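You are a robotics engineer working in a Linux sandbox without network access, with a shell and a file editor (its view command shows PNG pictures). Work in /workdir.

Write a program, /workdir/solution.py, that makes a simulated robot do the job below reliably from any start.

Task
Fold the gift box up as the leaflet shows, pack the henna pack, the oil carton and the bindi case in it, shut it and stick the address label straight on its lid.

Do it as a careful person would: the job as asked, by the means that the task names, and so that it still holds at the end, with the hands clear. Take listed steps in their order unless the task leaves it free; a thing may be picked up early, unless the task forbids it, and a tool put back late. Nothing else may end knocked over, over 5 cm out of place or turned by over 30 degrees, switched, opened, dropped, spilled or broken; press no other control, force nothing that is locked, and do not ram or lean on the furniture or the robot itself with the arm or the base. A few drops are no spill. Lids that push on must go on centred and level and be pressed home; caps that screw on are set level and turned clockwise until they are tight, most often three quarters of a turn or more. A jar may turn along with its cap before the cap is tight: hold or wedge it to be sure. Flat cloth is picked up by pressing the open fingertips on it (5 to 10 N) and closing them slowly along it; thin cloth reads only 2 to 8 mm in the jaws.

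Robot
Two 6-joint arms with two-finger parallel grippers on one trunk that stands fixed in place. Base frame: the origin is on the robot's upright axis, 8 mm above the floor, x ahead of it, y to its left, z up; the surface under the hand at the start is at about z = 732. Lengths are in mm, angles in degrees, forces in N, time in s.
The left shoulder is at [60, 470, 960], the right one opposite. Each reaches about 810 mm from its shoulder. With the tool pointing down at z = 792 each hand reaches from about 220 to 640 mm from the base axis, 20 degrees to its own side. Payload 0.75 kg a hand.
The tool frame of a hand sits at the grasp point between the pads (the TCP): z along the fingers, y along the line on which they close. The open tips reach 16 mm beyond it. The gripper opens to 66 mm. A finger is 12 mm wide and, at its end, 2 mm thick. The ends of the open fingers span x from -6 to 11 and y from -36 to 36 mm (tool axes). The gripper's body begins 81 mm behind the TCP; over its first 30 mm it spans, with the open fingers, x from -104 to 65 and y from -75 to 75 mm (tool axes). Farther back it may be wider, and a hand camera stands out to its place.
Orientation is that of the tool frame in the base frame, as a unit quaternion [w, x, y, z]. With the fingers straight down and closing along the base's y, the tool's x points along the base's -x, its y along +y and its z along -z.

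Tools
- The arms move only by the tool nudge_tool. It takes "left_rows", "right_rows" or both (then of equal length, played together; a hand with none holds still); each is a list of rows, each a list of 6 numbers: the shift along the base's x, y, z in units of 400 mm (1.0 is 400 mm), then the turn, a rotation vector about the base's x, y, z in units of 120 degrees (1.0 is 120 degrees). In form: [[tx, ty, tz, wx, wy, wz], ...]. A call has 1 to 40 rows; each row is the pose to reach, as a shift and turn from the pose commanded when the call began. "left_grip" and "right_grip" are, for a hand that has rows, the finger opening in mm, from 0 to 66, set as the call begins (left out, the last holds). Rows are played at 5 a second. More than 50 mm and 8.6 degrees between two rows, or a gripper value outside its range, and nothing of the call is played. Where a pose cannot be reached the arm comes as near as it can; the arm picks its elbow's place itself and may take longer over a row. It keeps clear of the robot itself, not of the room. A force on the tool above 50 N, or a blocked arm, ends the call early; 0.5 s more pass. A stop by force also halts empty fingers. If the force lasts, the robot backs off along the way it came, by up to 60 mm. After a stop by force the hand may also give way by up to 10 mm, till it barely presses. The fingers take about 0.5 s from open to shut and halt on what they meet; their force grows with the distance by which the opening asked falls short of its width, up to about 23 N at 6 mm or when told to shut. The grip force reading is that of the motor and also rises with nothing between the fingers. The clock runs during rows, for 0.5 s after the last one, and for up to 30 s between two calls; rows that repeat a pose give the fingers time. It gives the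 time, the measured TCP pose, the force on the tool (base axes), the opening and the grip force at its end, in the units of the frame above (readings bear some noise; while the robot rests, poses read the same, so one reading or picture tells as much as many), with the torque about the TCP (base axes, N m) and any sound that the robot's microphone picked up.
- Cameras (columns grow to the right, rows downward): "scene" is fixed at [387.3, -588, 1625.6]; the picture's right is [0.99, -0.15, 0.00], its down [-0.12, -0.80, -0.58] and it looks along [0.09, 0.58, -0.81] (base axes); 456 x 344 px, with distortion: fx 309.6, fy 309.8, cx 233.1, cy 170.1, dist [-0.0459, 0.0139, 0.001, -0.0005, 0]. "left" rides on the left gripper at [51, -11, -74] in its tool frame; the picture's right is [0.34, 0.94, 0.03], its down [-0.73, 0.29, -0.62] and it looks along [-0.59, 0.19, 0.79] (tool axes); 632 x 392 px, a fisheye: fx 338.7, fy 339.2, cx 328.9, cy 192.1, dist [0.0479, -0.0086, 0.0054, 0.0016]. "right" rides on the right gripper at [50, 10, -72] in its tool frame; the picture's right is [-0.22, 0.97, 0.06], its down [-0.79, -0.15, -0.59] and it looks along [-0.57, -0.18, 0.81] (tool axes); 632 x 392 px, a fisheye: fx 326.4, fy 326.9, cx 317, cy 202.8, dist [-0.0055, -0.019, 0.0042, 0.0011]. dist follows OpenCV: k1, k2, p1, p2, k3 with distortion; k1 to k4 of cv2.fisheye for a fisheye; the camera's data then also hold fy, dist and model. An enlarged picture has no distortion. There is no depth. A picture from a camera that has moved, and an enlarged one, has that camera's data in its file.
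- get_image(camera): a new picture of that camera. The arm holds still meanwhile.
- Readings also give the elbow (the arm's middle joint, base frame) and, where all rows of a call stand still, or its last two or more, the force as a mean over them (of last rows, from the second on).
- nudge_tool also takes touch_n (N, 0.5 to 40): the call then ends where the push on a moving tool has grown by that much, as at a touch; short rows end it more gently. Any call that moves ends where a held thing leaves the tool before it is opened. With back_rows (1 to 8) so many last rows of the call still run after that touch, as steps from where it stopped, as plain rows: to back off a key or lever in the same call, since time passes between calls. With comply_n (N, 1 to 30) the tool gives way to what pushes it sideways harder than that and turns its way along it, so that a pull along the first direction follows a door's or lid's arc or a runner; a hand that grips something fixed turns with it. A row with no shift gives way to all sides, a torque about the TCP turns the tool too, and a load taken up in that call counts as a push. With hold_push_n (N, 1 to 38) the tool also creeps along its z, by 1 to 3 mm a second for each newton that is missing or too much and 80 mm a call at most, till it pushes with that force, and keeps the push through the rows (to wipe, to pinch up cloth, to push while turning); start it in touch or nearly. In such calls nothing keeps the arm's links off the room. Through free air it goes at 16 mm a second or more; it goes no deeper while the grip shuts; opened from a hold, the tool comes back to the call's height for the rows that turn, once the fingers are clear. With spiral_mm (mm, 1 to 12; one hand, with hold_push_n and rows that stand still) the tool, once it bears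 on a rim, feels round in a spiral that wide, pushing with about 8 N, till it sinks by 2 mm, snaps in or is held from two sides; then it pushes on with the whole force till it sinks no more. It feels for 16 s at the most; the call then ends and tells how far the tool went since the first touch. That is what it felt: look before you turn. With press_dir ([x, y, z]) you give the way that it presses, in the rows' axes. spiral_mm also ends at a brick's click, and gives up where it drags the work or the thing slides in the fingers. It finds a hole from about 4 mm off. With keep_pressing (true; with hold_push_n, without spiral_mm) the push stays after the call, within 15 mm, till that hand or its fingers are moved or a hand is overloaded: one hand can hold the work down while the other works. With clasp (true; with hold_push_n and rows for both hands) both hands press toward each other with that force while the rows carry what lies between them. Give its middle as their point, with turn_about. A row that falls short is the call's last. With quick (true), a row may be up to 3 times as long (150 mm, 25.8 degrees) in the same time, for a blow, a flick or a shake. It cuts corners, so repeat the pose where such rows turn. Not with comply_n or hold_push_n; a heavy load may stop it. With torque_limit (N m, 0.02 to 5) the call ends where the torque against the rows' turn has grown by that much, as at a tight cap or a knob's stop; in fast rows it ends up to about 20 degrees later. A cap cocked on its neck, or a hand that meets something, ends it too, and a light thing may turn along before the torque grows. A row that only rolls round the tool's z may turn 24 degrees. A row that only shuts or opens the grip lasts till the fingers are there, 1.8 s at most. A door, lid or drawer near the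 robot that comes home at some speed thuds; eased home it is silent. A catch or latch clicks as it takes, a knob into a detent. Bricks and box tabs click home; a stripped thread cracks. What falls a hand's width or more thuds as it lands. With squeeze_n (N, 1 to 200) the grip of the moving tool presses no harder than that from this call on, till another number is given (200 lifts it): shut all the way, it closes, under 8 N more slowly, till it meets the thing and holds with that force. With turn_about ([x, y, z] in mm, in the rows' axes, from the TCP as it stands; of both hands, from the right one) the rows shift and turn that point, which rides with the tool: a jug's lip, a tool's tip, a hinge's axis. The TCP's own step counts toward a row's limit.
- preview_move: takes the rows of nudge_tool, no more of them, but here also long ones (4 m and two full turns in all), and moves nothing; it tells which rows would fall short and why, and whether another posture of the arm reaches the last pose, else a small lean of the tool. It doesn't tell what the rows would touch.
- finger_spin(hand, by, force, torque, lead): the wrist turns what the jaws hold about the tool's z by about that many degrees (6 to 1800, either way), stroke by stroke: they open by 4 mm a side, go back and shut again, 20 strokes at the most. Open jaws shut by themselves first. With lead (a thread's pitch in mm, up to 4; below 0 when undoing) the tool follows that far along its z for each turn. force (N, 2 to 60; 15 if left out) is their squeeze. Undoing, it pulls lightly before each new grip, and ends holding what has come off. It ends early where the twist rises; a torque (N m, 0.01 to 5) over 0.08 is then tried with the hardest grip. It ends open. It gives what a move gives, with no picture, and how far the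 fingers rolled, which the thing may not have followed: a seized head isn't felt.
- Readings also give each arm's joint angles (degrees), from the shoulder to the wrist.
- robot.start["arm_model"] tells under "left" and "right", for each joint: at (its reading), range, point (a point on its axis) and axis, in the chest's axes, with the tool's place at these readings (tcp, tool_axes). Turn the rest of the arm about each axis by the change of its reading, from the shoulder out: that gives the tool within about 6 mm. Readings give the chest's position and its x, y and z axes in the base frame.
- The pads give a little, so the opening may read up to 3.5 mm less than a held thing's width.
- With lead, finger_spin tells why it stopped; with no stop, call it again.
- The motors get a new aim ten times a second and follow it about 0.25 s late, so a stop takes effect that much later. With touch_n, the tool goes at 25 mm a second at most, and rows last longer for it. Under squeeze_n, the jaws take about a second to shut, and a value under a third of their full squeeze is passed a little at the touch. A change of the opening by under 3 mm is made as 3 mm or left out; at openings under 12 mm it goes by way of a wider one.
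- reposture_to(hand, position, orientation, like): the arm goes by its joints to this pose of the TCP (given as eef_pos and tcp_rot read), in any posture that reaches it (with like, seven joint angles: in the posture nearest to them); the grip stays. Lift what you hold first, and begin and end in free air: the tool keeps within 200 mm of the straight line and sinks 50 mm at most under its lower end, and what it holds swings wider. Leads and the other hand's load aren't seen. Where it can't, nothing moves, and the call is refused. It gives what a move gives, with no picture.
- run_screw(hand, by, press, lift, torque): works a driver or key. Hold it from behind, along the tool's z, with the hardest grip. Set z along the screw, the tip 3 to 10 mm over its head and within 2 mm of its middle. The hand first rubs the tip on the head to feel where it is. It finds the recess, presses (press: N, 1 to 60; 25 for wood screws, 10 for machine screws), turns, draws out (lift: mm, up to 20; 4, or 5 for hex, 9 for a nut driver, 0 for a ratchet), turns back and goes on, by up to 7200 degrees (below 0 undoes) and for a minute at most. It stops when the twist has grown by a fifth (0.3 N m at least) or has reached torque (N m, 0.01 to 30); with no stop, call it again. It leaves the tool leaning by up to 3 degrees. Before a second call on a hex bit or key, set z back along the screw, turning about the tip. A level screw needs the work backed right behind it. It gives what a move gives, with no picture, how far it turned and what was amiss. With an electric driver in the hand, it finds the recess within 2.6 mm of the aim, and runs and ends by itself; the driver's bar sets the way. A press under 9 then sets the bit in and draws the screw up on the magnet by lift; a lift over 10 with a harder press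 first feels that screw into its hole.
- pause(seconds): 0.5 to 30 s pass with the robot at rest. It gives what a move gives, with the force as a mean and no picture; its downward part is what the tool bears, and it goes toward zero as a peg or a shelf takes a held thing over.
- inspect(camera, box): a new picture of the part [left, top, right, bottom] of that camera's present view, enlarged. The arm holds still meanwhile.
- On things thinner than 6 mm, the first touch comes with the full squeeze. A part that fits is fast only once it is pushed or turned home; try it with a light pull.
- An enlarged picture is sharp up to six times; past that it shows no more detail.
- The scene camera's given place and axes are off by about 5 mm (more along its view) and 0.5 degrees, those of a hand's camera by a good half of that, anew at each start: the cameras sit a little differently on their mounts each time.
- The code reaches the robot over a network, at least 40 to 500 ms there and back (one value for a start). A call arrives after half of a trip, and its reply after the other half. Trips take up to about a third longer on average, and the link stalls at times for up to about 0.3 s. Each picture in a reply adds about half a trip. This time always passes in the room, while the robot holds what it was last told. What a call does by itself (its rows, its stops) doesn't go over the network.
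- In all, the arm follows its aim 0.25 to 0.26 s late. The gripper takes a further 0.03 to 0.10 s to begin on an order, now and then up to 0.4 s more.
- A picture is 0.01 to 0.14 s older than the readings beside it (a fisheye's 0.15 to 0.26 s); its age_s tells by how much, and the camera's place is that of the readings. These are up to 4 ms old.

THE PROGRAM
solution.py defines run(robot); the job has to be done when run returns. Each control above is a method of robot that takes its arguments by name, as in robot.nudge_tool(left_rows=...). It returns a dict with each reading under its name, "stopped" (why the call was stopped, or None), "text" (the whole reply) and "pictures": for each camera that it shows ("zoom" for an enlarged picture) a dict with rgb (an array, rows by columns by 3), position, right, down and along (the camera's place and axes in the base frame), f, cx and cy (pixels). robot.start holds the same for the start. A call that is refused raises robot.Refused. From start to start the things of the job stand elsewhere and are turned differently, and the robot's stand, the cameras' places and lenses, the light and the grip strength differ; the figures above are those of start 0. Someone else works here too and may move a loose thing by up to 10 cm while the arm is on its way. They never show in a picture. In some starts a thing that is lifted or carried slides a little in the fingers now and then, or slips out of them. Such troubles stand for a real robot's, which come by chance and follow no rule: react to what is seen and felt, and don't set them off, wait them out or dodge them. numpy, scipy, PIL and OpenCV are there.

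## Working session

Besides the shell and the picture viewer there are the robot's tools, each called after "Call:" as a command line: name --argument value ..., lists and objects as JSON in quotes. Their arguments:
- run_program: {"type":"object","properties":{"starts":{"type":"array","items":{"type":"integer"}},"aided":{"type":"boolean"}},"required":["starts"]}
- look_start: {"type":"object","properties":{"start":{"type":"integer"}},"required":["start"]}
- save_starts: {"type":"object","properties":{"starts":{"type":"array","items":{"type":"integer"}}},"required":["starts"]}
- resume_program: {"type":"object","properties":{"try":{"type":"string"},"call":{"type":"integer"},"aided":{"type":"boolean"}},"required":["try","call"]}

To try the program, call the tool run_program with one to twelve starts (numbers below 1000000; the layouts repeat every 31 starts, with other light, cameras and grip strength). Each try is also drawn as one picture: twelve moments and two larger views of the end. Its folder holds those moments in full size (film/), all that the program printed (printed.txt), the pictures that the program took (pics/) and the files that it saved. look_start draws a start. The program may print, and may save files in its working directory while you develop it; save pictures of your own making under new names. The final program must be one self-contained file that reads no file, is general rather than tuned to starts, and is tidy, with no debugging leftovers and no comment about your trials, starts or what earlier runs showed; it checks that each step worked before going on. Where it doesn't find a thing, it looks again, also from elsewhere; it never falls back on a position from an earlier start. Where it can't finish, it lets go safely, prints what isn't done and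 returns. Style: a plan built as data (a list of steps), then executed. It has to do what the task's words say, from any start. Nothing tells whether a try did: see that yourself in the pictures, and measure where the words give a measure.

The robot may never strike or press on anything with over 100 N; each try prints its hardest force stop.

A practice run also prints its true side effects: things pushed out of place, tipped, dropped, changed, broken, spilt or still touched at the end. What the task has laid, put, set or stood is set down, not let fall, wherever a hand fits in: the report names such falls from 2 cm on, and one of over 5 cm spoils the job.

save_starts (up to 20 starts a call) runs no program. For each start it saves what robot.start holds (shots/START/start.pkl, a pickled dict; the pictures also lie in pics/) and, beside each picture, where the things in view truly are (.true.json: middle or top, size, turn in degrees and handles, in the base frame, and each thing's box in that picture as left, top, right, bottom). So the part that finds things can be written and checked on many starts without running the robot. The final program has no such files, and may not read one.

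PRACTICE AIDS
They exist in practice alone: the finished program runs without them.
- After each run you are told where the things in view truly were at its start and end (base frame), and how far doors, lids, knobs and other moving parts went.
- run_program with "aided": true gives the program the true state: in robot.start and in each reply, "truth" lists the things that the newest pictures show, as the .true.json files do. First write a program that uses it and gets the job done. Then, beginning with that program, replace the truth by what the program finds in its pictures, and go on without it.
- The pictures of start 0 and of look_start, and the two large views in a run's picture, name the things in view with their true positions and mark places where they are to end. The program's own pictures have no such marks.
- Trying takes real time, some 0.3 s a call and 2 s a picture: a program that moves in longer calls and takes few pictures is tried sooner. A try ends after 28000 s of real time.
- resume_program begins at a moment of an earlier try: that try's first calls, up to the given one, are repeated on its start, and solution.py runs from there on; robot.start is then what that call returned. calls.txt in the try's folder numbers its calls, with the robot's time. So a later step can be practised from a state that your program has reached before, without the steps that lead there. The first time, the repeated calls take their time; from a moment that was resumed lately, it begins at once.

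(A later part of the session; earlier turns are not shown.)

```bash
cd /workdir && cat src/60_pack.py src/65_label.py
```

```text
    # ------------------------------------------------------------ packing

    def way_in(self, slot, along, width=30):
        """Waypoints that bring a gift to its slot, tilted so that the hand clears the walls and the open lid."""
        x, y, roll, tilt, slide = slot
        r = attitude(tilt, 0, roll) @ ry(along) if roll == -90 else attitude(8, tilt, roll)
        low = vec(x, y, CARD + 4 + GRASP_HEIGHT + width / 2 * abs(sin(tilt)))
        descent = (70, slide), (35, slide), (12, 0), (0, 0), (0, slide)
        return ([at(point, attitude(15, 0, roll) @ ry(along * (roll == -90))) for point in ((-30, 185, 100), (-25, 60, 100))]
                + [at(low - distance * r[:, 2] + (shift, 0, 0), r) for distance, shift in descent])

    def best_grasp(self, gift, slot):
        """The most upright fingertip pose that takes a gift by its long sides, and its lean along the gift."""
        arm, obstacles, found = self.arms["left"], self.obstacles(), []
        leans = [along for along in ((0, -8, 8, -16, 16) if slot[2] == -90 else (8, 0, 16))
                 if all(arm.reaches(self.placed("left", waypoint)[:2]) for waypoint in self.way_in(slot, along))]
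        for turn, along, across in itertools.product((0, 180), leans, (0, -6, 6, -12, 12, -18, 18)):
            rotation = gift.pose[1] @ rz(turn) @ rx(across) @ ry(along) @ DOWN
            position = gift.pose[0] + (GRASP_HEIGHT - gift.size[2] / 2 + abs(sin(across)) * gift.size[1] / 2) * UP
            way = [(position + z * UP, rotation) for z in (0, 40, 80)]
            if all(arm.reaches(pose, 2) for pose in way):
                cramped = max(0, 10 - min(clearance(pose, obstacles) for pose in way))
                twisted = abs(arm.joints_for(way[0])[5] + 60)
                found.append((abs(along - leans[0]) + 2 * abs(across) + 3 * cramped + twisted / 40, way[0], along))
        if not found:
            raise Failed(f"the {gift.name} is out of reach")
        return min(found, key=lambda entry: entry[0])[1:]

    def approach(self, name, slot):
        """Bring the open fingers over a gift; if it is no longer under them, find it anew."""
        gift = self.find(name)
        for _ in range(3):
            if self.in_box(name):
                raise Failed(f"the {name} lies in the box already")
            (position, rotation), along = self.best_grasp(gift, slot)
            self.travel("left", (position, rotation), 90)
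            self.rig.move({"left": [(position + 40 * UP, rotation)]}, 120, dwell=1)
            seen, (share,) = fit_block([self.rig.look("left")], gift, (3, 3, 0.01, 0.01, 0.01, 3, 0.01, 0.01, 0.01))
            log('  hover', seen.pose[0] - gift.pose[0], share)  # DEV
            if share > 0.3 and np.linalg.norm(seen.pose[0] - gift.pose[0]) < 5:
                break
            before, gift = gift, self.find(name)
            if np.linalg.norm(before.pose[0] - gift.pose[0]) < 4:
                self.travel("left", (position, rotation), 90)
                break
        return gift, (position, rotation), along

    def in_box(self, name):
        return name in self.things and np.all(np.abs(apply(invert(self.box), self.things[name].pose[0])[:2]) < (52, 88))

    def holds(self, gift):
        return gift.size[1] - 7 < self.arms["left"].width < gift.size[1] + 13

    def check_hold(self, gift):
        if not self.holds(gift):
            del self.things[gift.name]
            raise Failed(f"the {gift.name} slipped out of the fingers")

    def watch_box(self):
        """Set the right hand's camera on the box; gives a test of whether the box is still where it was."""
        self.move("right", [at((-15, 270, 150), attitude(10, 28, -90))], 150, grip=66, dwell=1)
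        view = self.rig.look("right")
        state = refine_box([view], self.box, self.angles, [])
        edges = Edges(view, *state)
        shown = edges.evidence(*state) > 0

        def unmoved():
            edges.view = self.rig.look("right")
            log('  watch %.0f of %d' % (edges.evidence(*state)[shown].sum(), shown.sum()))  # DEV
            return edges.evidence(*state)[shown].sum() >= 0

        return unmoved

    def pack(self, name, slot):
        if self.better_place(FOR_PACKING):
            self.make_room(FOR_PACKING)
        box_unmoved = self.watch_box()
        gift, (position, rotation), along = self.approach(name, slot)
        above = position + 80 * UP, rotation
        self.rig.move({"left": [(position + 30 * UP, rotation)]}, 100, {"left": min(66, gift.size[1] + 21)}, 1)
        self.rig.move({"left": [(position, rotation)]}, 50, dwell=1)
        self.rig.move({"left": [(position, rotation)]}, grips={"left": 0}, dwell=6, squeeze_n=GENTLE_GRIP)
        if not self.holds(gift):
            raise Failed(f"the fingers missed the {name}")
        try:
            self.rig.move({"left": [above]})
            self.check_hold(gift)
            self.put(gift, slot, along, box_unmoved)
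        except Failed:
            if self.holds(gift) and name in self.things:
                self.travel("left", above, 90, load=gift.size[0])
                self.rig.move({"left": [above, (position + 2 * UP, rotation)]}, 60)
            raise

    def put(self, gift, slot, along, box_unmoved):
        arm = self.arms["left"]
        width = arm.width + 1
        way = self.way_in(slot, along, width)
        self.travel("left", self.placed("left", way[0]), 90, load=gift.size[0])
        if not box_unmoved():
            raise Failed("the box has moved")
        for path, speed in ((way[:1], 100), (way[1:4], 100), (way[4:], 40)):
            self.move("left", path, speed, dwell=1)
            self.check_hold(gift)
            if np.linalg.norm(arm.tip[0] - arm.goal[0]) > 12:
                self.move("left", way[3::-1], 60)
                raise Failed(f"something is in the {gift.name}'s way")
        self.rig.grip("left", np.hypot(width, gift.size[2]) + 2.5, squeeze_n=200)
        del self.things[gift.name]
        self.move("left", way[3:4], 40)
        self.move("left", way[2::-1], 140)

    def packed(self, name):
        """Whether a gift's colour shows in the box."""
        views, size = self.survey({}), USUAL_SIZES[name]
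        inside = apply(self.box, list(itertools.product(range(-46, 47, 2), range(-76, 77, 2), (CARD + size[2],))))
        card = apply(self.box, list(itertools.product((50,), range(-60, 61, 10), range(40, 111, 10))))
        areas = [4 * np.nansum(sample(tinted(view, name, card), view.project(inside))) for view in views]
        log('  packed', name, vec(*areas) / size[0] / size[1])  # DEV
        return self.in_box(name) or max(areas) > 0.18 * size[0] * size[1]

    # ------------------------------------------------------------ shutting

    def lid_crease(self, point, flat, lid=None):
        pose = panel_poses(self.angles if lid is None else dict(self.angles, lid=lid))["lid"]
        return Hinge(apply(pose, vec(*point, CARD / 2)), pose[1] @ vec(*flat, 0), pose[1] @ UP), pose[1] @ ry(90)

    def twist(self, starts, hinge, r, radius, angle):
        """Take a free panel, which stands at its start angle, in each hand; then bend them over in turn."""
        def spot(a, back=0.0):
            return at(hinge.behind(a, radius, 0), matrix_of(a * np.cross(hinge.flat, hinge.square)) @ r, (2, 0, back - 6))

        for hand, start in starts.items():
            self.move(hand, [spot(start, 50)], 140, grip=40)
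            self.move(hand, [spot(start)], 80)
            self.rig.grip(hand, 0)
        held = {}
        for hand, start in starts.items():
            angles = [a for a in sweep(start, angle, 5) if self.can_follow(hand, [spot(a)])]
            held[hand] = angles[-1]
            self.move(hand, [spot(a) for a in angles], 60)
            self.wait(11)
            self.move(hand, [spot(a) for a in angles[::-1] if a > 0.41 * held[hand]], 80)
        for hand, angle in held.items():
            self.move(hand, [spot(KEPT_SHARE * angle)], 80)
            self.rig.grip(hand, 20)
            self.move(hand, [spot(KEPT_SHARE * angle, 50), spot(0, 50)], 100)

    def bend_wings(self):
        hinge, lid = self.lid_crease((174, 77), (0, 1))
        self.move(HANDS, [at((20, 150, 180), attitude(0, 21, -90))], 150)
        self.twist({hand: self.angles[hand + " wing"] for hand in HANDS}, hinge, lid @ attitude(0, 21, -90), 32, 126)
        self.move(HANDS, [at((30, 160, 170), attitude(0, 25, -90))], 150)

    def crease_wings(self):
        """Fold both wings on with one fingertip each, and close the other fingers on the lid's back."""
        def spot(a, width, back=0.0):
            return at(hinge.behind(a, 29), lid @ attitude(0, 68, -90), (-5, -width / 2, back))

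        (hinge, lid), first = self.lid_crease((168, 77), (0, 1)), min(self.angles[hand + " wing"] for hand in HANDS)
        self.move(HANDS, [at((30, 160, 170), attitude(0, 25, -90)), spot(first, 36, 32)], 140, grip=36)
        self.move(HANDS, [spot(first, 36, 8)] + [spot(a, 36) for a in sweep(first, 115)], 50)
        for a, width in ((127, 26), (140, 21.5), (152, 16.5)):
            self.move(HANDS, [spot(a, width)], 50, grip=width)
        self.wait(10)
        position, r, _ = spot(a, width)
        self.move(HANDS, [at(position + (-6, 8, 0), r)], 50, grip=50)
        self.move(HANDS, [at(position + (-10, 60, 15), r)], 80)

    def bend_flap(self):
        hand, (hinge, lid) = self.near, self.lid_crease((202.6, 63), (1, 0))
        self.pin_wall(OTHER[hand])
        self.move(hand, [at((0, 160, 190), attitude(0, 45, 20))], 150)
        self.twist({hand: self.angles["flap"]}, hinge, lid @ attitude(0, 66, 90), 27, 100)
        self.move(hand, [at((0, 160, 190), attitude(0, 45, 20))], 150)

    def shut_lid(self):
        """Swing the lid down with one fingertip on its back and one bending the flap just enough to pass the front wall.

        The flap keeps its spring, which holds the lid shut.
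        """
        def astride(lid, flap, force, width=29, back=0.0):
            hinge, axes = self.lid_crease((202.6, 35), (1, 0), lid)
            return at(hinge.behind(flap, 27), axes @ attitude(-8 - lid / 4.5, 14, -90), (2, -width / 2, back), -force * hinge.flat)

        def on_top(lid, force, above=0.0):
            hinge, _ = self.lid_crease((181, 35), (1, 0), lid)
            return at(hinge.behind(0, 0) + above * UP, attitude(4, 6, -90), (2, 18, 0), -force * UP)

        hand, lid, flap = self.near, self.angles["lid"], self.angles["flap"]
        if lid > 60:
            raise Failed("something in the box keeps the lid from closing")
        self.pin_wall(OTHER[hand])
        self.move(hand, [at((20, 130, 215), attitude(0, 25, -90)), astride(lid, flap, 0, 34, 32)], 140, grip=34)
        self.move(hand, [astride(lid, flap, 0, 34, 8)] + [astride(lid, a, (a - flap) / 12, 34) for a in sweep(flap, 100)], 50)
        self.move(hand, [astride(lid, 100, 4)], grip=29)
        self.move(hand, [astride(a, np.interp(a, (30, 55), (100, 112)), 5) for a in sweep(lid, 72, 5)], 60)
        self.move(hand, [astride(72, 100, 0)], 40)
        self.move(hand, [on_top(75, 2)], 80, grip=36)
        self.move(hand, [on_top(a, 3) for a in sweep(80, 90, 5)] + [on_top(90, 9)], 40)
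        self.pressed_home = self.arms[hand].tip[0][2] - self.arms[hand].goal[0][2] < 3.5
        self.wait(15)
        self.move(hand, [on_top(90, 0), on_top(90, 0, 60)], 40)

    def is_shut(self):
        """Whether the lid was felt to go all the way down and is seen to stay there."""
        pressed_home, self.pressed_home = self.pressed_home, False
        if pressed_home:
            self.angles.update({"flap": 88, "left wing": 89, "right wing": 89})
            if self.stands({"lid": 91}, 15):
                return True
        self.survey({"lid": 50, "flap": 70})
        return False

    # ------------------------------------------------------------ the label

    def peel_label(self):
        """Hook the label's free end upward with one fingertip, pinch it and peel it off the feeder."""
        self.rest(HANDS)
        edge, hinge = compose(self.find(LABEL).pose, (vec(-15, 0, 0), np.eye(3))), Hinge((0, 0, 0), (-1, 0, 0))

        def spot(point, width, angle=0):
            """Till the label has risen, the hook goes no deeper than keeps the other finger above the feeder."""
            depth = np.interp(angle, (25, 58), (min(10, 66 * sin(lean) - 3), 10))
            return at(point, attitude(lean, 0, -90), (2, -width / 2, -depth))

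        lean = 9
        self.travel("right", self.placed("right", spot((-20, 0, 45), 66), edge), 105)
        for lean in (15, 12, 9, 7, 5):
            if self.rig.would_reach("right", self.placed("right", spot((-34, 0, 0), 66), edge)):
                break
        self.move("right", [spot((-31, 0, z), 66) for z in (25, 1)], 60, dwell=1, frame=edge)
        self.move("right", [spot(hinge.behind(a, 23 - a / 40, 0), 66, a) for a in sweep(0, 58)], 25, dwell=1, frame=edge)
        for width, dwell in ((44, 0), (22, 0), (0, 4)):
            self.move("right", [spot(hinge.behind(58, 21.5, 0), width, 58)], 55, width, dwell, edge)
        self.move("right", [spot(point, 0, 58) for point in ((0, 0, 45), (15, 0, 75), (25, 0, 110))], 30, frame=edge)

    def holds_label(self):
        """Hold the label aslant over the lid, and see with the other hand's camera how it sits in the fingers."""
        self.things.pop(LABEL, None)
        over = self.placed("right", at((0, 0, LID_HEIGHT + 58), attitude(42, 0, -90)))
        self.travel("right", over, 150)
        self.rig.move({"right": [over]}, dwell=1)
        guess = Block(LABEL, (apply(self.arms["right"].tip, (2, 0, 22.6)), self.box[1] @ ry(48)), USUAL_SIZES[LABEL])
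        views = []
        for point, r in (((45, 105, 140), attitude(-12, 25, -105)), ((90, 85, 150), attitude(-12, 18, -130))):
            self.move("left", [at(point, r)], 150, grip=66, dwell=1)
            views.append(self.rig.look("left"))
        self.stand_by("left")
        label, shares = fit_block(views, guess, (4, 4, 1, 0.01, 4, 8, 0.01, 0.01, 0.01), (30, 20, 12, 8, 5, 4))
        log('  in hand', shares, apply(invert(guess.pose), label.pose[0]), turn_of(guess.pose[1].T @ label.pose[1]))  # DEV
        if shares.mean() > 0.42:
            self.things[LABEL] = label
        return LABEL in self.things

    def stick_label(self):
        """Set the label's far end on the lid, lay it down, pin that end, let go and press the rest on."""
        hinge, (centre, axes) = Hinge((LID_MIDDLE + 37, 0, LID_HEIGHT), (-1, 0, 0)), self.things[LABEL].pose
        pinch, r = self.unplaced("right", self.arms["right"].tip, (centre, axes))
        r = ry(48) @ rz(atan2(r[1, 2], r[0, 2])) @ ry(-48) @ attitude(42, 0, -90)
        path = [hinge.behind(a, 39 - pinch[0] - (48 - a) / 20, 0) + (0, pinch[1], 0) for a in sweep(48, 8)]
        self.move("right", [at(point, r) for point in [path[0] + 8 * UP] + path], 30)
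        pressing, edge = attitude(-10, 55, -90), (10, 0, 0)

        def press(x, above=0.0, force=0.0):
            return at((LID_MIDDLE + x, 0, LID_HEIGHT + above), pressing, edge, -force * UP)

        self.move("left", [at((25, 120, 130), pressing, edge), press(27, 10)], 140, grip=0)
        self.move("left", [press(27), press(27, 0, 7)], 30, dwell=2)
        self.move("right", [at(path[-1], r, (0, -5, 0))], 30, grip=10, dwell=2)
        self.move("right", [at(path[-1] + shift, r, (0, -5, 0)) for shift in ((-20, 0, 6), (-25, 20, 40))], 35)
        self.stand_by("right")
        for x in sweep(32, -32, 13):
            self.move("left", [press(x, 12), press(x), press(x, 0, 6), press(x, 0, 6), press(x), press(x, 12)], 40)

    def label_sits(self):
        """Whether the label is seen to lie straight in the middle of the lid."""
        self.survey({"lid": 91})
        self.rest("right")
        views = list(itertools.islice(self.look_round("left", apply(self.box, (LID_MIDDLE, 0, LID_HEIGHT)), 210), 2))
        guess = search_block(views, LABEL, USUAL_SIZES[LABEL], self.box[0][2] + LID_HEIGHT, self.box[0], 60)
        label, shares = fit_block(views, guess, (4, 4, 1, 1, 2, 5, 0.01, 0.01, 0.01), (6, 4, 4))
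        position, _ = pose = compose(invert(self.box), label.pose)
        log('  label', shares, position, yaw_of(pose))  # DEV
        return shares.mean() > 0.5 and np.hypot(position[0] - LID_MIDDLE, position[1]) < 15 and abs(wrap(yaw_of(pose), 180)) < 8
```

```bash
cd /workdir && cat src/38_things.py src/40_calibrate.py && grep -n "def search_blank" -A32 src/37_track.py src/30_vision.py src/35_model.py | head -70; cat D R S V; cat dev/sub.py dev/replay.py
```

```text
# ---------------------------------------------------------------- the gifts, their board and the label

HENNA, OIL, BINDI, BOARD, LABEL = "henna pack", "oil carton", "bindi case", "gift board", "address label"
FEEDER_HEIGHT, BOARD_RIM = 75.0, 7.0
USUAL_SIZES = {HENNA: vec(124, 29, 17), OIL: vec(69, 23, 22), BINDI: vec(48, 39, 16), BOARD: vec(226, 145, 8), LABEL: vec(78, 55, 0.2)}
CORNERS = np.array(list(itertools.product((-0.5, 0.5), repeat=3)))


@functools.lru_cache(maxsize=40)
def shade(view, name):
    """An image that is higher on a thing than around it; NaN on the robot."""
    levels = np.log(view.smooth() + 12)
    if name != LABEL:
        levels = cv2.morphologyEx(levels, cv2.MORPH_OPEN, np.ones((5, 5)))
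    red, blue = levels[..., 0] - levels[..., 1], levels[..., 2] - levels[..., 1]
    image = {HENNA: np.clip(2 * np.minimum(0.02 - red, -0.1 - blue), 0, 0.3),
             BINDI: np.clip(red - 0.35, 0, 0.3),
             OIL: np.clip(np.minimum(-0.45 - blue, 0.9 - 3 * np.abs(red - 0.22)), 0, 0.3),
             BOARD: 0.5 * levels[..., 2] - levels[..., 0], LABEL: 0.25 * levels[..., 2] - 0.5 * np.clip(red, 0.05, 0.45)}[name]
    image = cv2.morphologyEx(image, cv2.MORPH_CLOSE, np.ones((5, 5)))
    return np.where(view.fingers | (view.dark() & (name == BOARD)), np.nan, image)


def tinted(view, name, card):
    """An image that is 1 where a gift's colour shows, judged against some points on the pink card."""
    levels = np.where(view.fingers, np.nan, np.moveaxis(np.log(view.smooth() + 12), -1, 0))
    red, green, blue = (level - np.nanmedian(sample(level, view.project(card))) for level in levels)
    r, b = red - green, blue - green
    found = {HENNA: (r < -0.28) & (b < -0.18), OIL: (b < -0.6) & (r > -0.3), BINDI: r > np.clip(0.35 - red, 0.25, 0.36)}
    return found[name].astype(np.float32)


class Block:
    """A thing with square corners: its pose, with x along its longest side, and its size."""

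    def __init__(self, name, pose, size):
        self.name, self.pose, self.size = name, pose, size

    @property
    def corners(self):
        return apply(self.pose, CORNERS * self.size)

    def changed(self, x):
        """Shifted, turned and grown in its own axes; it grows upward from where it rests."""
        return Block(self.name, compose(self.pose, (x[:3] + x[8] / 2 * UP, matrix_of(x[3:6]))), self.size + x[6:])

    def outline(self, view):
        """Points on its outline in a view, as blends of its corners, and the outward normals there."""
        pixels = view.project(self.corners)
        hull = cv2.convexHull(pixels.astype(np.float32), returnPoints=False)[:, 0]
        blends, normals = [], []
        for i, j in zip(hull, np.roll(hull, -1)):
            side = pixels[j] - pixels[i]
            for share in np.linspace(0, 1, int(np.clip(np.linalg.norm(side) / 5, 2, 24)) + 1)[1:-1]:
                blends.append(np.eye(8)[i] * (1 - share) + np.eye(8)[j] * share)
                normals.append(unit(vec(side[1], -side[0])))
        return np.reshape(blends, (-1, 8)), np.reshape(normals, (-1, 2))


def search_block(views, name, size, bottom, near, radius):
    """The likeliest place of a thing that rests at a height."""
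    outline = both_halves([(-size[0] / 2, size[1] / 2), (size[0] / 2, size[1] / 2)])
    top, rotation = search_outline([(view, shade(view, name)) for view in views], outline, bottom + size[2],
                                   range(-90, 90, 5), 2 + size[1] / 75, 1.3, near, radius)
    return Block(name, (top - size[2] / 2 * UP, rotation), size)


def fit_block(views, guess, spread, reaches=(18, 12, 8, 5, 4)):
    """Fit a thing to its outline in the views; gives it and, for each view, the share of the outline that agrees."""
    x, spread = np.zeros(9), vec(*spread)
    for reach in reaches:
        matches, block = [], guess.changed(x * spread)
        for view in views:
            blends, normals = block.outline(view)
            pixels = view.project(blends @ block.corners)
            shift, strength = steepest_drop(shade(view, guess.name), pixels, normals, reach)
            found = strength > 0.008
            matches.append((view, blends[found], (pixels + normals * shift[:, None])[found], normals[found], len(found)))

        def misses(x):
            corners = guess.changed(x * spread).corners
            return [np.sum((view.project(blends @ corners) - target) * normals, 1) for view, blends, target, normals, _ in matches]

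        x = least_squares(lambda x: np.concatenate(misses(x) + [x] * 4), x, loss="cauchy", f_scale=max(1, reach / 4), max_nfev=8).x
    return guess.changed(x * spread), vec(*(np.sum(np.abs(miss) < 2.5) / match[-1] for miss, match in zip(misses(x), matches)))


def match_block(views, name, table, near):
    """A thing near a place, if two views bear it out. A gift may also lie off its board, or on its side."""
    size, board = USUAL_SIZES[name], USUAL_SIZES[BOARD][2]
    ways = {BOARD: [(size, 0)], LABEL: [(size, FEEDER_HEIGHT)]}.get(name, itertools.product((size, size[[0, 2, 1]]), (board, 0)))
    spread = (8, 8, 2, 0.01, 0.01, 8, 0.5, 0.5, 0.01) if name == LABEL else (6, 6, 0.01, 0.01, 0.01, 8, *(size * (0.05, 0.04, 0.02)))
    found = []
    for rank, (size, bottom) in enumerate(ways):
        block, shares = fit_block(views, search_block(views, name, size, table + bottom, near, 110), spread)
        found.append((np.sort(shares)[-2:].mean() - 0.08 * rank, block))
    share, block = max(found, key=lambda entry: entry[0])
    log('  match', name, np.array([f[0] for f in found]), block.pose[0], block.size)  # DEV
    return block if share > 0.55 else None


# ---------------------------------------------------------------- calibration

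NOMINAL_TABLE = 740.0
# Bearing from the shoulder, lean along it, lean across it, roll, and the camera's distance from the blank.
CALIBRATION_VIEWS = [(0, 0, 0, -50, 300), (0, -30, 0, -70, 230), (0, -35, -25, -30, 210), (0, 5, -20, -20, 230),
                     (0, 10, 0, 15, 200), (0, -30, 0, 0, 200), (0, -25, 25, 35, 230), (0, -5, 25, -20, 200),
                     (0, -20, 15, -95, 220), (0, -15, -15, -120, 240)]


def viewpoint(rig, hand, target, rotation, distance):
    """The fingertip pose from which the hand's camera sees a point, clear of the fingers."""
    position, axes = rig.mounts[hand]
    ray = unit(axes @ vec(0, -0.2, 1))
    return target - rotation @ (position + distance * ray), rotation


def find_blank(rig):
    """Look for the flat blank from above, with either hand and from several places."""
    for hand, x, y in (("right", 310, -80), ("left", 310, 120), ("right", 360, -200), ("left", 380, 60)):
        rig.move({hand: [(vec(x, y, 1020), ry(10) @ DOWN)], OTHER[hand]: [rest_pose(OTHER[hand])]}, 160)
        view = rig.look(hand)
        seen, agreeing = fit_blank(view, search_blank(view, NOMINAL_TABLE))
        if agreeing > 110:
            position = compose(view.pose, seen)
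            return position[0], rz(yaw_of(position))
    raise Failed("the flat box is nowhere to be seen")


def rest_pose(hand):
    return vec(330, 380 * SIDE[hand], 1000), rz(-20 * SIDE[hand]) @ DOWN


def survey_blank(rig, hand, blank):
    """See the blank from many postures: a list of (joint angles, the blank's pose in the camera)."""
    arm, s, shots = rig.arms[hand], -SIDE[hand], []
    target = apply(blank, vec(55, 0, 0))
    bearing = atan2(*(target - shoulder(hand))[1::-1])
    for swing, lean, tilt, roll, distance in CALIBRATION_VIEWS:
        for extra in range(0, 40, 5):
            rotation = rz(bearing + s * swing) @ ry(lean - extra) @ rx(s * tilt) @ rz(s * roll) @ DOWN
            position, _ = viewpoint(rig, hand, target, rotation, distance)
            position[2] = max(position[2], blank[0][2] + 110)
            position[0] += max(0, 260 - (position - 215 * rotation[:, 2])[0], 260 - position[0])
            if arm.joints_for((position, rotation))[2] > 45:
                break
        rig.move({hand: [(position, rotation)]}, 150, dwell=1)
        arm.remember()
        view = rig.look(hand)
        seen, agreeing = fit_blank(view, blank)
        if agreeing < 100:
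            seen, agreeing = fit_blank(view, search_blank(view, blank[0][2]))
        if agreeing >= 90:
            shots.append((arm.q, seen))
    rig.move({hand: [rest_pose(hand)]}, 160)
    arm.remember()
    return shots


def solve_calibration(rig, shots, blank):
    """Fit both arms' joint errors, their cameras' mounts and the blank's pose to the shots."""
    spread = np.r_[0.7, 0.7, 0.8, 1.5, 2.0, 2.5, 0.001, 0.05, 0.15, 0.3, 0.3, 0.001, [1.5] * 3, [3.0] * 3, [0.3] * 3]
    usual = np.zeros(21)
    usual[8] = 0.15
    mounts = rig.given_mounts
    marks = np.array([[-60, 110, 0], [-60, -110, 0], [180, 0, 0]], float)

    def adopt(x):
        for hand, own in zip(HANDS, x[4:].reshape(2, -1) * spread + usual):
            arm = rig.arms[hand]
            arm.offset, arm.flex, arm.shift = own[:6], own[6:12], own[12:15]
            rig.mounts[hand] = mounts[hand][0] + own[15:18], matrix_of(own[18:]) @ mounts[hand][1]
        return blank[0] + x[:3], rz(x[3]) @ blank[1]

    def errors(x):
        pose, rows = adopt(x), []
        for hand in HANDS:
            for q, seen in shots[hand]:
                points = np.vstack([marks, invert(seen)[0] * 0.6])
                camera = compose(rig.arms[hand].tip_at(q), rig.mounts[hand])
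                rows.append((apply(compose(camera, seen), points) - apply(pose, points)).ravel())
        return np.array(rows)

    x = np.zeros(46)
    for scale in (6.0, 1.5):
        x = least_squares(lambda x: np.r_[scale * np.arcsinh(errors(x).ravel() / 0.8 / scale), x[4:]], x, max_nfev=5).x
    misses = np.sqrt(np.mean(errors(x) ** 2, 1))
    return adopt(x), misses

src/30_vision.py:161:def search_blank(view, height):
src/30_vision.py-162-    return search_outline([(view, view.pinkness())], OUTLINE, height, range(-60, 61, 3), 4.0, 2.0)
src/30_vision.py-163-
src/30_vision.py-164-
src/30_vision.py-165-def fit_blank(view, guess, reaches=(30, 20, 12, 7, 4, 3)):
src/30_vision.py-166-    """The flat blank's pose in the camera's frame, and how many outline points agree with it."""
src/30_vision.py-167-    pink = view.pinkness()
src/30_vision.py-168-    points, normals = edge_points(OUTLINE)
src/30_vision.py-169-    points[:, 2] = CARD
src/30_vision.py-170-    pose = compose(invert(view.pose), guess)
src/30_vision.py-171-    for reach in reaches:
src/30_vision.py-172-        seen = apply(pose, points)
src/30_vision.py-173-        pixels = view.pixels(seen)
src/30_vision.py-174-        along = unit(view.pixels(apply(pose, points + 0.5 * np.cross(UP, normals))) - pixels)
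src/30_vision.py-175-        out = np.c_[-along[:, 1], along[:, 0]]
src/30_vision.py-176-        shift, strength = steepest_drop(pink, pixels, out, reach)
src/30_vision.py-177-        if np.sum(strength > 0) < 30:
src/30_vision.py-178-            return pose, 0
src/30_vision.py-179-        use = strength > 0.4 * np.percentile(strength[strength > 0], 70)
src/30_vision.py-180-        target, out, seen = (pixels + out * shift[:, None])[use], out[use], seen[use]
src/30_vision.py-181-        centre = seen.mean(0)
src/30_vision.py-182-
src/30_vision.py-183-        def nudge(x):
src/30_vision.py-184-            return centre + x[3:] - matrix_of(x[:3]) @ centre, matrix_of(x[:3])
src/30_vision.py-185-
src/30_vision.py-186-        fit = least_squares(lambda x: np.sum((view.pixels(apply(nudge(x), seen)) - target) * out, 1),
src/30_vision.py-187-                            np.zeros(6), loss="cauchy", f_scale=max(0.4, reach / 8), max_nfev=20)
src/30_vision.py-188-        pose = compose(nudge(fit.x), pose)
src/30_vision.py-189-    return pose, int(np.sum(np.abs(fit.fun) < 0.8))
src/30_vision.py-190-
#!/bin/bash
cd /workdir; python3 dev/dryfull.py "${1:-list(range(20))}" 2>&1 | grep -v "shut_lid . card.*rail\|fold_ears.*wing\|raise_side.*lid\|drag_box.*cam\|watch\|hands 7 rail\|raise_side R card -13 cam" | sed 's/[0-9]* incomplete//g' | awk 'NF' | cut -c1-120 | head -${2:-40}
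#!/bin/bash
# step summary of a run
/workdir/S $1 "^(####|CHECK|FAILED|<.*Failed|.*Failed:|.*Error|  seen|  found|  packed|  label|  in hand|  lid|  place|  hover)" ${2:-170}
#!/bin/bash
# summary of a batch: ./S 056 [pattern]
cd /workdir; for d in $(ls -dv runs/${1}*); do echo "== ${d#runs/} $(grep '^== check' $d/log.txt | tail -1 | cut -d' ' -f3-9)"; grep -E "${2:-^(CHECK|FAILED|Failed|.*Error|solution.Failed|__main__.Failed)}" $d/log.txt | cut -c1-${3:-170}; done; date +%H:%M
#!/bin/bash
# verbose log of steps a..b of a run: ./V 067_start4 11 12
cd /workdir; D=$(ls -d runs/${1}* | head -1); awk -v a=$2 -v b=${3:-$2} '/^####/{s=$2} s>=a&&s<=b' $D/log.txt | grep -v "^  File\|^    \|  survey\|^$" | sed "s/\['stops so far[^']*'\]//" | cut -c1-${4:-190}
def sub(path,*pairs):
    path=path if '/' in path else __import__('glob').glob('/workdir/src/'+path+'*')[0]
    s=open(path).read()
    for a,b in pairs:
        assert s.count(a)==1,(path,a,s.count(a))
        s=s.replace(a,b)
    open(path,'w').write(s)
def between(path,a,b,new):
    path=path if '/' in path else __import__('glob').glob('/workdir/src/'+path+'*')[0]
    s=open(path).read(); i=s.index(a); j=s.index(b,i+1) if b else len(s)
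    open(path,'w').write(s[:i]+new+s[j:])
exec(open('/workdir/dev/lib.py').read())
def replay(run,n):
    class Rb: start=pickle.load(open(f'/workdir/shots/{n}/start.pkl','rb'))
    rig=Rig(Rb)
    def view(f):
        h=f.split('_')[1]; p=json.load(open(f'runs/{run}/pics/{f}.json')); p['rgb']=cv2.imread(f'runs/{run}/pics/{f}.png')[...,::-1].copy()
        t=compose(camera_pose(p),invert(rig.given_mounts[h])); rig.arms[h].q=inverse(h,(t[0]-16*t[1][:,2],t[1]))
        v=View(p,compose(rig.arms[h].tip,rig.mounts[h])); [v.hide(apply(rig.arms[h].tip,x)) for x in finger_shapes(66)]; return v
    F=[f.split('/')[-1][:-4] for f in sorted(glob.glob(f'runs/{run}/pics/*.png'))]; F=[f for f in F if int(f[:3])>0]
    v=view(F[0]); s,_=fit_blank(v,search_blank(v,740)); p=compose(v.pose,s); blank=p[0],rz(yaw_of(p)); shots={h:[] for h in HANDS}
    for f in F[1:21]:
        v=view(f); s,a=fit_blank(v,blank)
        if a<100: s,a=fit_blank(v,search_blank(v,blank[0][2]))
        if a>=90: shots[f[4:]].append((rig.arms[f[4:]].q,s))
    blank,m=solve_calibration(rig,shots,blank); return rig,view,blank
```

```bash
cd /workdir && cat src/56_fold.py; cat dev/dryfull.py; cat build.py
```

```text
    # ------------------------------------------------------------ folding

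    def pin(self, hand, x, y, spread, lean, force=30.0):
        """Hold the box down with the spread fingertips."""
        r, edge = attitude(0, lean, -90), (10, 0, 0)
        self.rise(hand, 40)
        self.move(hand, [at((x, y, z), r, edge) for z in (90, CARD + 9)], 150, grip=spread)
        self.move(hand, [at((x, y, CARD), r, edge, down * UP) for down in (0, -force)], 30)

    def raise_front(self):
        """Start the front wall's fold by the friction of one fingertip's lower corner on its cut edge."""
        def corner_first(a):
            return attitude(9, 16, -90) @ rz(np.interp(a, (20, 55), (11, 0)))

        hand, hinge, r, finger = self.near, Hinge((-51.6, 29, CARD / 2), (-1, 0, 0)), corner_first(0), (10, -33, 0)
        radius, angle, inward, preloads = 52.1, 66, vec(1, 0, 0), self.firmness * vec(17, 14)
        edge = hinge.behind(0, radius)
        self.pin(OTHER[hand], 29, 10, 40, 45, force=35)
        for gap, height in ((4, 90), (1, 12)):
            outside = edge - gap * inward
            self.move(hand, [at(outside + z * UP, r, finger) for z in (height, 8)], 150, grip=66)
            self.move(hand, [at(outside, r, finger), at(outside, r, finger, -6 * UP)], 25)
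            if self.where(hand, finger)[2] > edge[2] - 5:
                break
        else:
            raise Failed("the fingertip found no table beside the card")
        edge[2] = self.where(hand, finger)[2]
        for _ in range(4):
            self.move(hand, [at(edge, r, finger, share * preloads[0] * inward - down * UP)
                             for share, down in ((0, 6), (0.5, 7), (1, 6), (1, 5), (1, 4), (1, 3))], 15)
            given = (self.where(hand, finger) - edge) @ inward
            log('  set', self.where(hand, finger) - edge)  # DEV
            if given < 0.5:
                break
            if given > 14:
                raise Failed("the fingertip slid over the card")
            edge = edge + (given + 0.5) * inward
        hinge.point += edge - hinge.behind(0, radius)
        path = [at(edge, r, finger, preloads[0] * inward - down * UP) for down in (2, 1)]
        for share in np.linspace(0, 1, 26):
            a = angle * (0.3 * share + 0.7 * share ** 2)
            push = 4.5 * np.tanh(a / 15) * hinge.onward(a) - np.interp(a, (28, angle), preloads) * hinge.along(a)
            path.append(at(hinge.behind(a, radius), corner_first(a), finger, push))
        self.move(hand, path, 80, dwell=6)
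        log('  miss', self.where(hand, finger) - hinge.behind(angle, radius))  # DEV
        slipped = (self.where(hand, finger) - hinge.behind(angle, radius)) @ inward > 5
        self.firmness = min(1.45, self.firmness + 0.25 * slipped)
        self.move(hand, [at(hinge.behind(a, distance), corner_first(angle), finger) for a, distance in ((50, 54), (45, 66))], 60)

    def crease_front(self):
        """Bend the front wall well past upright and hold it there, so that it springs back to about square."""
        hand, hinge, finger = self.near, Hinge((-51.6, 32, CARD / 2), (-1, 0, 0)), (8, -33, 0)
        self.pin(OTHER[hand], 45, 70, 66, 45)
        lean = np.clip((self.box[0][0] - 342) / 2, 4, 14)
        r = attitude(lean, 5, -90)
        self.move(hand, [at((-105, 32, 90), attitude(4, 5, -90), finger), at(hinge.behind(30, 70), r, finger)], 150, grip=66)
        path = [at(hinge.behind(a, 44), attitude(max(0, lean - a / 8), min(22, 5 + a / 4), -90), finger, min(4.5, a / 15) * hinge.onward(a))
                for a in sweep(15, 140)]
        self.move(hand, [at(hinge.behind(10, 62), r, finger)] + path, 60)
        self.wait(10)
        r = attitude(0, 22, -90)
        self.move(hand, [at(hinge.behind(a, 46), r, finger, max(0, a - 100) / 10 * hinge.onward(a)) for a in sweep(125, 60)]
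                  + [at((-80, 45, 80), r, finger)], 80)

    def raise_back(self):
        """Start the back wall's crease by tipping the floor up against it; then wrap a pad round the flap's side edge and lift."""
        hand, hinge, inward = self.near, Hinge((51.6, 72, CARD / 2), (1, 0, 0)), vec(0, -1, 0)
        pad, radius = (2, 33, -13), 163

        def wrapped(angle, wrap_angle, slant):
            along, onward = hinge.along(min(angle, 90)), hinge.onward(min(angle, 90))
            y = -inward * cos(wrap_angle) - onward * sin(wrap_angle)
            z = -along * cos(slant) - (onward * cos(wrap_angle) - inward * sin(wrap_angle)) * sin(slant)
            return np.column_stack([np.cross(y, z), y, z])

        def spot(a):
            wrap_angle, slant, preload = (np.interp(a, (7, 30, 60, 75, 90, 118), values) for values in
                                          ((14, 25, 42, 58, 75, 80), (113, 90, 58, 46, 36, 34), (5, 4, 3, 2, 2, 1.5)))
            return at(hinge.behind(a, radius), wrapped(a, wrap_angle, slant), pad, preload * inward + 1.3 * hinge.onward(a))

        self.pin(OTHER[hand], 70, 58, 0, 48, force=28)
        hold = self.take_wall(hand, 35, 20)
        self.tip_up(hand, hold, sweep(5, 35, 5), 70)
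        self.wait(1.5)
        self.tip_up(hand, hold, sweep(30, 0, 5), 70)
        self.pin(OTHER[hand], -9, 70, 26, 52, force=34)
        self.free_wall(hand)
        self.move(hand, [at(spot(7)[0] - 8 * inward + z * UP, spot(7)[1]) for z in (70, 25)], 150, grip=66)
        self.move(hand, [at(spot(7)[0] - 8 * inward, spot(7)[1])], 60)
        self.move(hand, [spot(7)], 25)
        self.move(hand, [spot(a) for a in sweep(15, 118, 8)], 80)
        self.wait(8)
        hinge, r = Hinge((51.6, 58, CARD / 2), (1, 0, 0)), attitude(0, 32, -90)
        self.move(hand, [at(hinge.behind(a, 156), r, (10, 33, 0)) for a in sweep(110, 48)]
                  + [at(hinge.behind(48, 156) + (0, 100, 0), r, (10, 33, 0))], 120)

    def crease_back(self):
        hand, hinge, r = self.near, Hinge((51.6, 58, CARD / 2), (1, 0, 0)), attitude(0, 32, -90)
        self.pin(OTHER[hand], -8, 152, 26, 30)
        finger, first = (10, 25, 0), self.angles["back"] - 14
        self.move(hand, [at(hinge.behind(first, 156) + (0, y, 0), r, finger) for y in (110, 0)], 150, grip=50)
        self.move(hand, [at(hinge.behind(a, 156), r, finger, 1.3 * hinge.onward(a)) for a in sweep(first, 147)], 90)
        self.wait(10)
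        self.move(hand, [at(hinge.behind(a, 156), r, finger) for a in sweep(135, 72)] + [at((75, 130, 200), r)], 120)

    def fold_ears(self, hand):
        """Turn in the two ears of a side, and crease them together with the open fingers."""
        self.pin(OTHER[hand], 0, 110, 60, 38)
        for wall in ("back", "front"):
            if self.angles[f"{hand} {wall} ear"] < 45:
                self.turn_ear(hand, wall)
        r = attitude(0, 52, -90)
        self.move(hand, [at((0, 150, 35), r)], 120, grip=58, dwell=1)
        self.move(hand, [at((0, y, z), r, push=(0, -push, 0)) for y, z, push in ((125, 21, 0), (92, 20, 3))], 50)
        self.move(hand, [at((0, 48, 18), r, push=(0, -5, 0))], 40, grip=66)
        self.wait(11)
        self.move(hand, [at((0, 90, 22), r), at((0, 120, 26), r), at((0, 160, 80), r)], 80)

    def turn_ear(self, hand, wall):
        """The fingertips spiral inward and upward, so that their friction lifts the ear off the side strip."""
        upright, angle = Hinge((51.6, 85, CARD / 2), (1, 0, 0)), self.angles[wall]
        m = vec(1 if wall == "back" else -1, 1, 1)

        def spot(a, effort=0.0, shift=(0, 0, 0)):
            hinge = Hinge(m * upright.behind(angle, np.interp(a, (0, 55), (12, 20)), 0), (0, 1, 0), m * upright.onward(angle))
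            r = attitude(0, np.interp(a, (45, 115), (35, 55) if wall == "back" else (28, 40)), -90)
            return at(hinge.behind(a, np.interp(a, (-32, 0, 55), (42, 38, 31)), 5) + shift, r, push=effort * hinge.onward(a))

        self.move(hand, [spot(-32, shift=(0, y, z)) for y, z in ((35, 35), (0, 7))], 150, grip=0)
        self.move(hand, [spot(-15)] + [spot(a, effort=1.7) for a in sweep(0, 115, 15)], 70, dwell=5)
        self.move(hand, [spot(85), spot(85, shift=(0, 65, 20))], 120)

    def land_on_ears(self):
        """Lay the flanks of the left hand's open fingers on the two left ears."""
        r, flank = attitude(0, 72, -90), (14.3, 0, -32)
        self.move("left", [at((-15, 115, 90), r, flank), at((0, 93, 65), r, flank)], 120, grip=40)
        self.move("left", [at((2, 91, 63), r, flank)], grip=62, dwell=2)
        self.move("left", [at((2, 90, 53), r, flank), at((2, 90, 51), r, flank, -18 * UP)], 25)

    def draw_ears(self, last):
        """Draw the front and back walls upright by closing the fingers that lie on their ears."""
        r, flank = attitude(0, 72, -90), (14.3, 0, -32)
        for width in sweep(62, last, 11)[1:]:
            self.move("left", [at((1.5, 89, 49), r, flank, -18 * UP)], 25, grip=width, dwell=1)

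    def square_walls(self):
        self.land_on_ears()
        self.draw_ears(35)
        self.wait(3)

    def raise_side(self, hand):
        """Tip the box onto its back edge, set a pad under the side strip's end, put the box down and swing the strip up."""
        holder, hinge = OTHER[hand], Hinge((-25, 88.3, CARD / 2), (0, 1, 0))
        r, tip, pad = attitude(5, 16, -166), (2, -33, 0), (2, -33, -13)
        hold = self.take_wall(holder, 20 if holder in self.clicked else 35)
        self.tip_up(holder, hold, (5, 10, 15), 30)
        self.move(hand, [at(hinge.behind(9, 120) + z * UP, r, pad) for z in (70, 0)], 150, grip=66)
        self.move(hand, [at(hinge.behind(9, 110), r, pad, -2.5 * hinge.along(9))], 25, dwell=1)
        self.press_down(holder, hold)
        self.move(hand, [at(hinge.behind(a, 109), r, pad, 1.2 * hinge.onward(a) - max(0, 4 - a / 20) * hinge.along(a))
                         for a in sweep(11, 96, 8)], 80)
        self.wait(4)
        self.move(hand, [at(hinge.behind(a, 116), r, tip) for a in sweep(85, 60)] + [at((-22, 170, 125), r, tip)], 120)
        self.free_wall(holder)

    def roll_right_side(self):
        self.land_on_ears()
        self.stand_side("right")
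        self.draw_ears(48)
        self.roll_side("right")
        self.pinch_side("right")

    def roll_left_side(self):
        self.press_down("right", self.take_wall("right", 12))
        self.stand_side("left")
        self.roll_side("left")
        self.free_wall("right")
        self.stand_by("right")
        self.pinch_side("left")

    def hooked(self, side):
        """Whether a side strip's end is already bent over."""
        return self.angles[side + " top"] + self.angles[side + " inner"] > 70

    def side_locked(self, side):
        """Whether a side wall was heard to click and is seen to stand."""
        square = {f"{side} {name}": 90 for name in ("outer", "top", "inner")}
        clicked, self.rig.heard_click = self.rig.heard_click, False
        if clicked:
            self.angles.update(square, **{f"{side} {wall} ear": 90 for wall in ("front", "back")}, front=89, back=89)
        if clicked and self.stands({side + " outer": 90}, 13):
            self.clicked.add(side)
        else:
            self.survey(square)
        return side in self.clicked

    def take_wall(self, hand, height, lean=38):
        """Pinch the hand's side wall if that is finished, or else the front wall."""
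        if hand in self.clicked:
            self.stand_by(hand, -160)
            points, r = [(-3, 85, z) for z in (72, height)], attitude(14, 0, -180)
        else:
            hinge, angle = Hinge((-51.6, 42, CARD / 2), (-1, 0, 0)), self.angles["front"]
            points, r = [hinge.behind(angle, z, 0) for z in (72, height)], ry(angle - 90) @ attitude(0, lean, -90)
        self.move(hand, [at(points[0], r)], 120, grip=26)
        self.move(hand, [at(points[1], r)], 80)
        self.rig.grip(hand, 0)
        return at(points[1], r)

    def tip_up(self, hand, hold, angles, speed):
        """Turn the floor about its back edge by the wall that the hand holds."""
        pivot = vec(51.6, 0, 0)
        self.move(hand, [at(*compose((pivot - ry(a) @ pivot, ry(a)), hold[:2])) for a in angles], speed)

    def press_down(self, hand, hold):
        position, r, _ = hold
        self.move(hand, [hold] + [at(position - 3 * UP, r, push=down * UP) for down in (0, -21)], 30)

    def pin_wall(self, hands):
        """Press on a finished side wall's top, clear of the lid's way."""
        r, edge = attitude(0, 37, 0), (2, 2, 0)
        self.move(hands, [at((0, 86, z), r, edge) for z in (95, 64)], 150, grip=0, dwell=1)
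        self.move(hands, [at((0, 86, 56), r, edge, down * UP) for down in (0, -21)], 30)

    def free_wall(self, hand):
        self.rig.move({hand: [(*self.arms[hand].tip, max(-5, self.arms[hand].push[2]) * UP)]})
        self.rig.grip(hand, 38)
        self.rise(hand, 75)

    def stand_side(self, hand):
        """Push a raised, straight side strip upright with the back of the inner finger, and open the fingers."""
        if self.hooked(hand):
            return
        r, outer = attitude(14, 12, -180), Hinge((-3, 88.3, CARD / 2), (0, 1, 0))
        self.move(hand, [at((-3, 192, 125), r), at(outer.behind(30, 122), r)], 150, grip=0)
        self.move(hand, [at(outer.behind(a, np.interp(a, (36, 72), (104, 102)), 5), r) for a in sweep(36, 72)], 60)
        self.move(hand, [at(outer.behind(88, 98, 5), r, (0, 26, 0))], 25, grip=52, dwell=1)

    def roll_side(self, hand):
        """Roll the strip's end over the ears and get the wall between the fingers."""
        if self.hooked(hand):
            r, pad, outer = attitude(11, 20, -172), (0, -33, -9), Hinge((-3, 88.3, CARD / 2), (0, 1, 0))
            self.move(hand, [at((-3, 148, z), r, pad) for z in (95, 44)], 150, grip=66)
            self.move(hand, [at(outer.behind(a, 53), r, pad, 2.5 * outer.onward(a)) for a in sweep(52, 88)], 60)
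        else:
            r, finger, top = attitude(14, 12, -180), (0, 26, 0), Hinge((-3, 85, 56), (0, 0, 1), (0, -1, 0))
            self.move(hand, [at(top.behind(a, 42 - a / 30, 3), r, finger, 2 * top.onward(min(a, 90))) for a in sweep(0, 120)], 60)
        for width, z, out in ((42, 32, 9), (36, 24, 6)):
            self.move(hand, [at((-3, 90.5, z), attitude(14, out, -180), (0, -width / 2, 0), -2 * UP)], 25, grip=width)

    def pinch_side(self, hand):
        """Pinch the wall at its foot, leaning inward so that the closing finger lifts the tab over the floor.

        Then rock the hand inward from new grips, which draws the inner wall down till its tab clicks.
        """
        def pinch(lean, push=0.0):
            return at((-3, 85, 12), attitude(14, lean, -180), push=-push * UP)

        inward = next((lean for lean in range(-10, -3) if self.arms[hand].reaches(self.placed(hand, pinch(lean))[:2], 1)), -3)
        self.move(hand, [at((-3, 90.5, 11), attitude(14, 0, -180), (0, -18, 0), -2 * UP)], 25)
        for lean, width in ((max(-6, inward), 30), (max(-8, inward), 26), (inward, 26)):
            self.move(hand, [at((-3, 91, 11.5), attitude(14, lean, -180), (0, -width / 2, 0))], 25, grip=width, dwell=1)
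            self.move(hand, [pinch(lean)], 25, grip=0, dwell=5)
            if self.arms[hand].width < 10.5:
                break
        for outward in (3, -2, 4, -1, 6, -3, 5, 6):
            if self.rig.heard_click:
                break
            self.rig.grip(hand, 15)
            self.move(hand, [pinch(outward)], 60, dwell=1)
            self.rig.grip(hand, 0)
            self.move(hand, [pinch(outward, 10)] + [pinch(inward, push) for push in (20, 20, 20, 5)], 30)
        if self.clicked and not self.rig.heard_click:
            self.pin_wall(OTHER[hand])
        self.rig.grip(hand, 30)
        self.move(hand, [at((-3, 85, 66), attitude(14, -4, -180))], 80)
import sys; ARGS=sys.argv[1:]; sys.argv=['x']
exec(open('/workdir/dev/dry.py').read())
refine_box=lambda v,b,a,f:(b,a); agreement=lambda *a:np.ones(3)
import traceback,os
def track_box(v,b,a,r): return b,a
def agreement(*a): return np.ones(9)
def search_block(v,name,*a): return TB[name]
def match_block(v,name,*a): return TB[name]
def fit_block(v,g,*a): return g,np.ones(len(v))
Job.holds=lambda s,g:(setattr(s.arms['left'],'width',g.size[1]-1) or True)
Job.watch_box=lambda s:(s.move("right", [at((-15, 270, 150), attitude(10, 28, -90))], 150, grip=66, dwell=1) or (lambda:True))
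Job.packed=lambda s,n:bool(list(itertools.islice(s.look_round('left',s.box[0],270),2)))
_ls=Job.label_sits; Job.label_sits=lambda s:_ls(s) or True
Rig.would_reach=lambda *a:True
if os.environ.get("HOOK"): Job.hooked=lambda *a:True
def one(n):
    global TB
    import io,contextlib; buf=io.StringIO()
    with contextlib.redirect_stdout(buf):
        T=start_truth(n); b=T['gift box']; job=dry_job(*b['centre'][:2],b['yaw']+90,b['centre'][2]-1.5); job.first_place=job.box
        if glob.glob('/workdir/runs/055_start%d'%n): T=pickle.load(open('/workdir/runs/055_start%d/views.pkl'%n,'rb'))[-1]['truth']
        TB={g:true_block(g,T) for g in GOODS+(BOARD,LABEL) if g in T}
        if len(TB)<5: return '%d incomplete'%n
        if abs(wrap(yaw_of(TB[LABEL].pose)))>90: TB[LABEL].pose=TB[LABEL].pose[0],TB[LABEL].pose[1]@rz(180)
        P=[]
        for i,s in enumerate(make_plan(job)):
            if i==0: continue
            try: s.action(); s.check()
            except Exception: print(i,traceback.format_exc()[-600:]); break
            if 'room' in s.title: P.append('%s %.0f'%(job.box[0][:2].round(),yaw_of(job.box)))
    return '== %d %s\n'%(n,P)+'\n'.join(dict.fromkeys(buf.getvalue().split('\n')))
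from multiprocessing import Pool
print(''.join(Pool(2).map(one,eval(ARGS[0]))))
import sys,glob,base64,zlib,re,pickle
src=''.join(open(f).read() for f in sorted(glob.glob('/workdir/src/*.py')))
if sys.argv[1]=='final':
    out='\n'.join(l for l in src.split('\n') if not l.endswith('# DEV')); out=re.sub(r'\n{4,}','\n\n\n',out)
else:
    st=[]
    for run,cp in zip(sys.argv[2::2],sys.argv[3::2]):
        d=sorted(glob.glob('/workdir/runs/'+run+'*'))[0]; raw=pickle.load(open(f'{d}/states.pkl','rb'))[cp]
        st.append(base64.b64encode(zlib.compress(raw)).decode())
        print('resume',d.split('/')[-1],'call',pickle.loads(raw)['calls'])
    out=src+open('/workdir/dev/model.py').read()+open('/workdir/dev/hooks.py').read()+open('/workdir/dev/survey.py').read()+'\nSTATE=%r\n'%st+open('/workdir/dev/'+sys.argv[1]+'.py').read()
compile(out,'solution.py','exec'); open('/workdir/solution.py','w').write(out)
```

```bash
cd /workdir && cat runs/100_start20/printed.txt; ls runs/100_start20/pics | grep png | awk -F_ '$1>=505' | tr '\n' ' '; echo; awk '$1>=520' runs/100_start20/calls.txt | cut -c1-170 | head -40
```

```text
Trouble at 'pack the bindi case': the fingers missed the bindi case.
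Trouble at 'pack the bindi case': the bindi case slipped out of the fingers.
Trouble at 'pack the bindi case': the fingers missed the bindi case.
Could not pack the bindi case: a pose was out of reach. Not done: pack the bindi case; make room to shut the lid; bend the lid's wings; crease the lid's wings; bend the tuck flap; shut the lid; peel the label off its feeder; stick the label on the lid.
508_left.png 509_right.png 511_right.png 514_right.png 517_left.png 520_left.png 523_left.png 526_left.png 530_left.png 533_left.png 547_left.png 548_right.png 550_right.png 553_right.png 556_left.png 560_left.png 563_left.png 578_left.png 579_right.png 581_right.png 584_right.png 587_left.png 591_left.png 594_left.png 597_left.png 600_left.png 603_left.png 
520 1153.6 s nudge_tool
521 1155.2 s nudge_tool
522 1155.5 s get_image
523 1155.8 s get_image
524 1159.3 s nudge_tool
525 1159.5 s get_image
526 1162.9 s nudge_tool
527 1166.1 s nudge_tool
528 1166.3 s get_image
529 1172.0 s nudge_tool
530 1173.0 s nudge_tool
531 1173.2 s get_image
532 1176.9 s nudge_tool
533 1177.9 s nudge_tool
534 1178.2 s get_image
535 1183.7 s nudge_tool
536 1184.7 s nudge_tool
537 1185.0 s get_image
538 1191.1 s nudge_tool
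539 1192.1 s nudge_tool
540 1192.3 s get_image
541 1199.7 s nudge_tool
542 1200.6 s nudge_tool
543 1200.9 s get_image
544 1206.1 s nudge_tool
545 1207.5 s nudge_tool
546 1207.7 s get_image
547 1209.1 s nudge_tool
548 1210.7 s nudge_tool
549 1217.7 s nudge_tool
550 1219.0 s nudge_tool
551 1220.2 s nudge_tool
552 1221.9 s nudge_tool
553 1223.1 s nudge_tool
554 1224.3 s nudge_tool
555 1226.0 s nudge_tool
556 1227.8 s nudge_tool
557 1229.0 s nudge_tool
558 1231.4 s nudge_tool
559 1232.7 s nudge_tool
```

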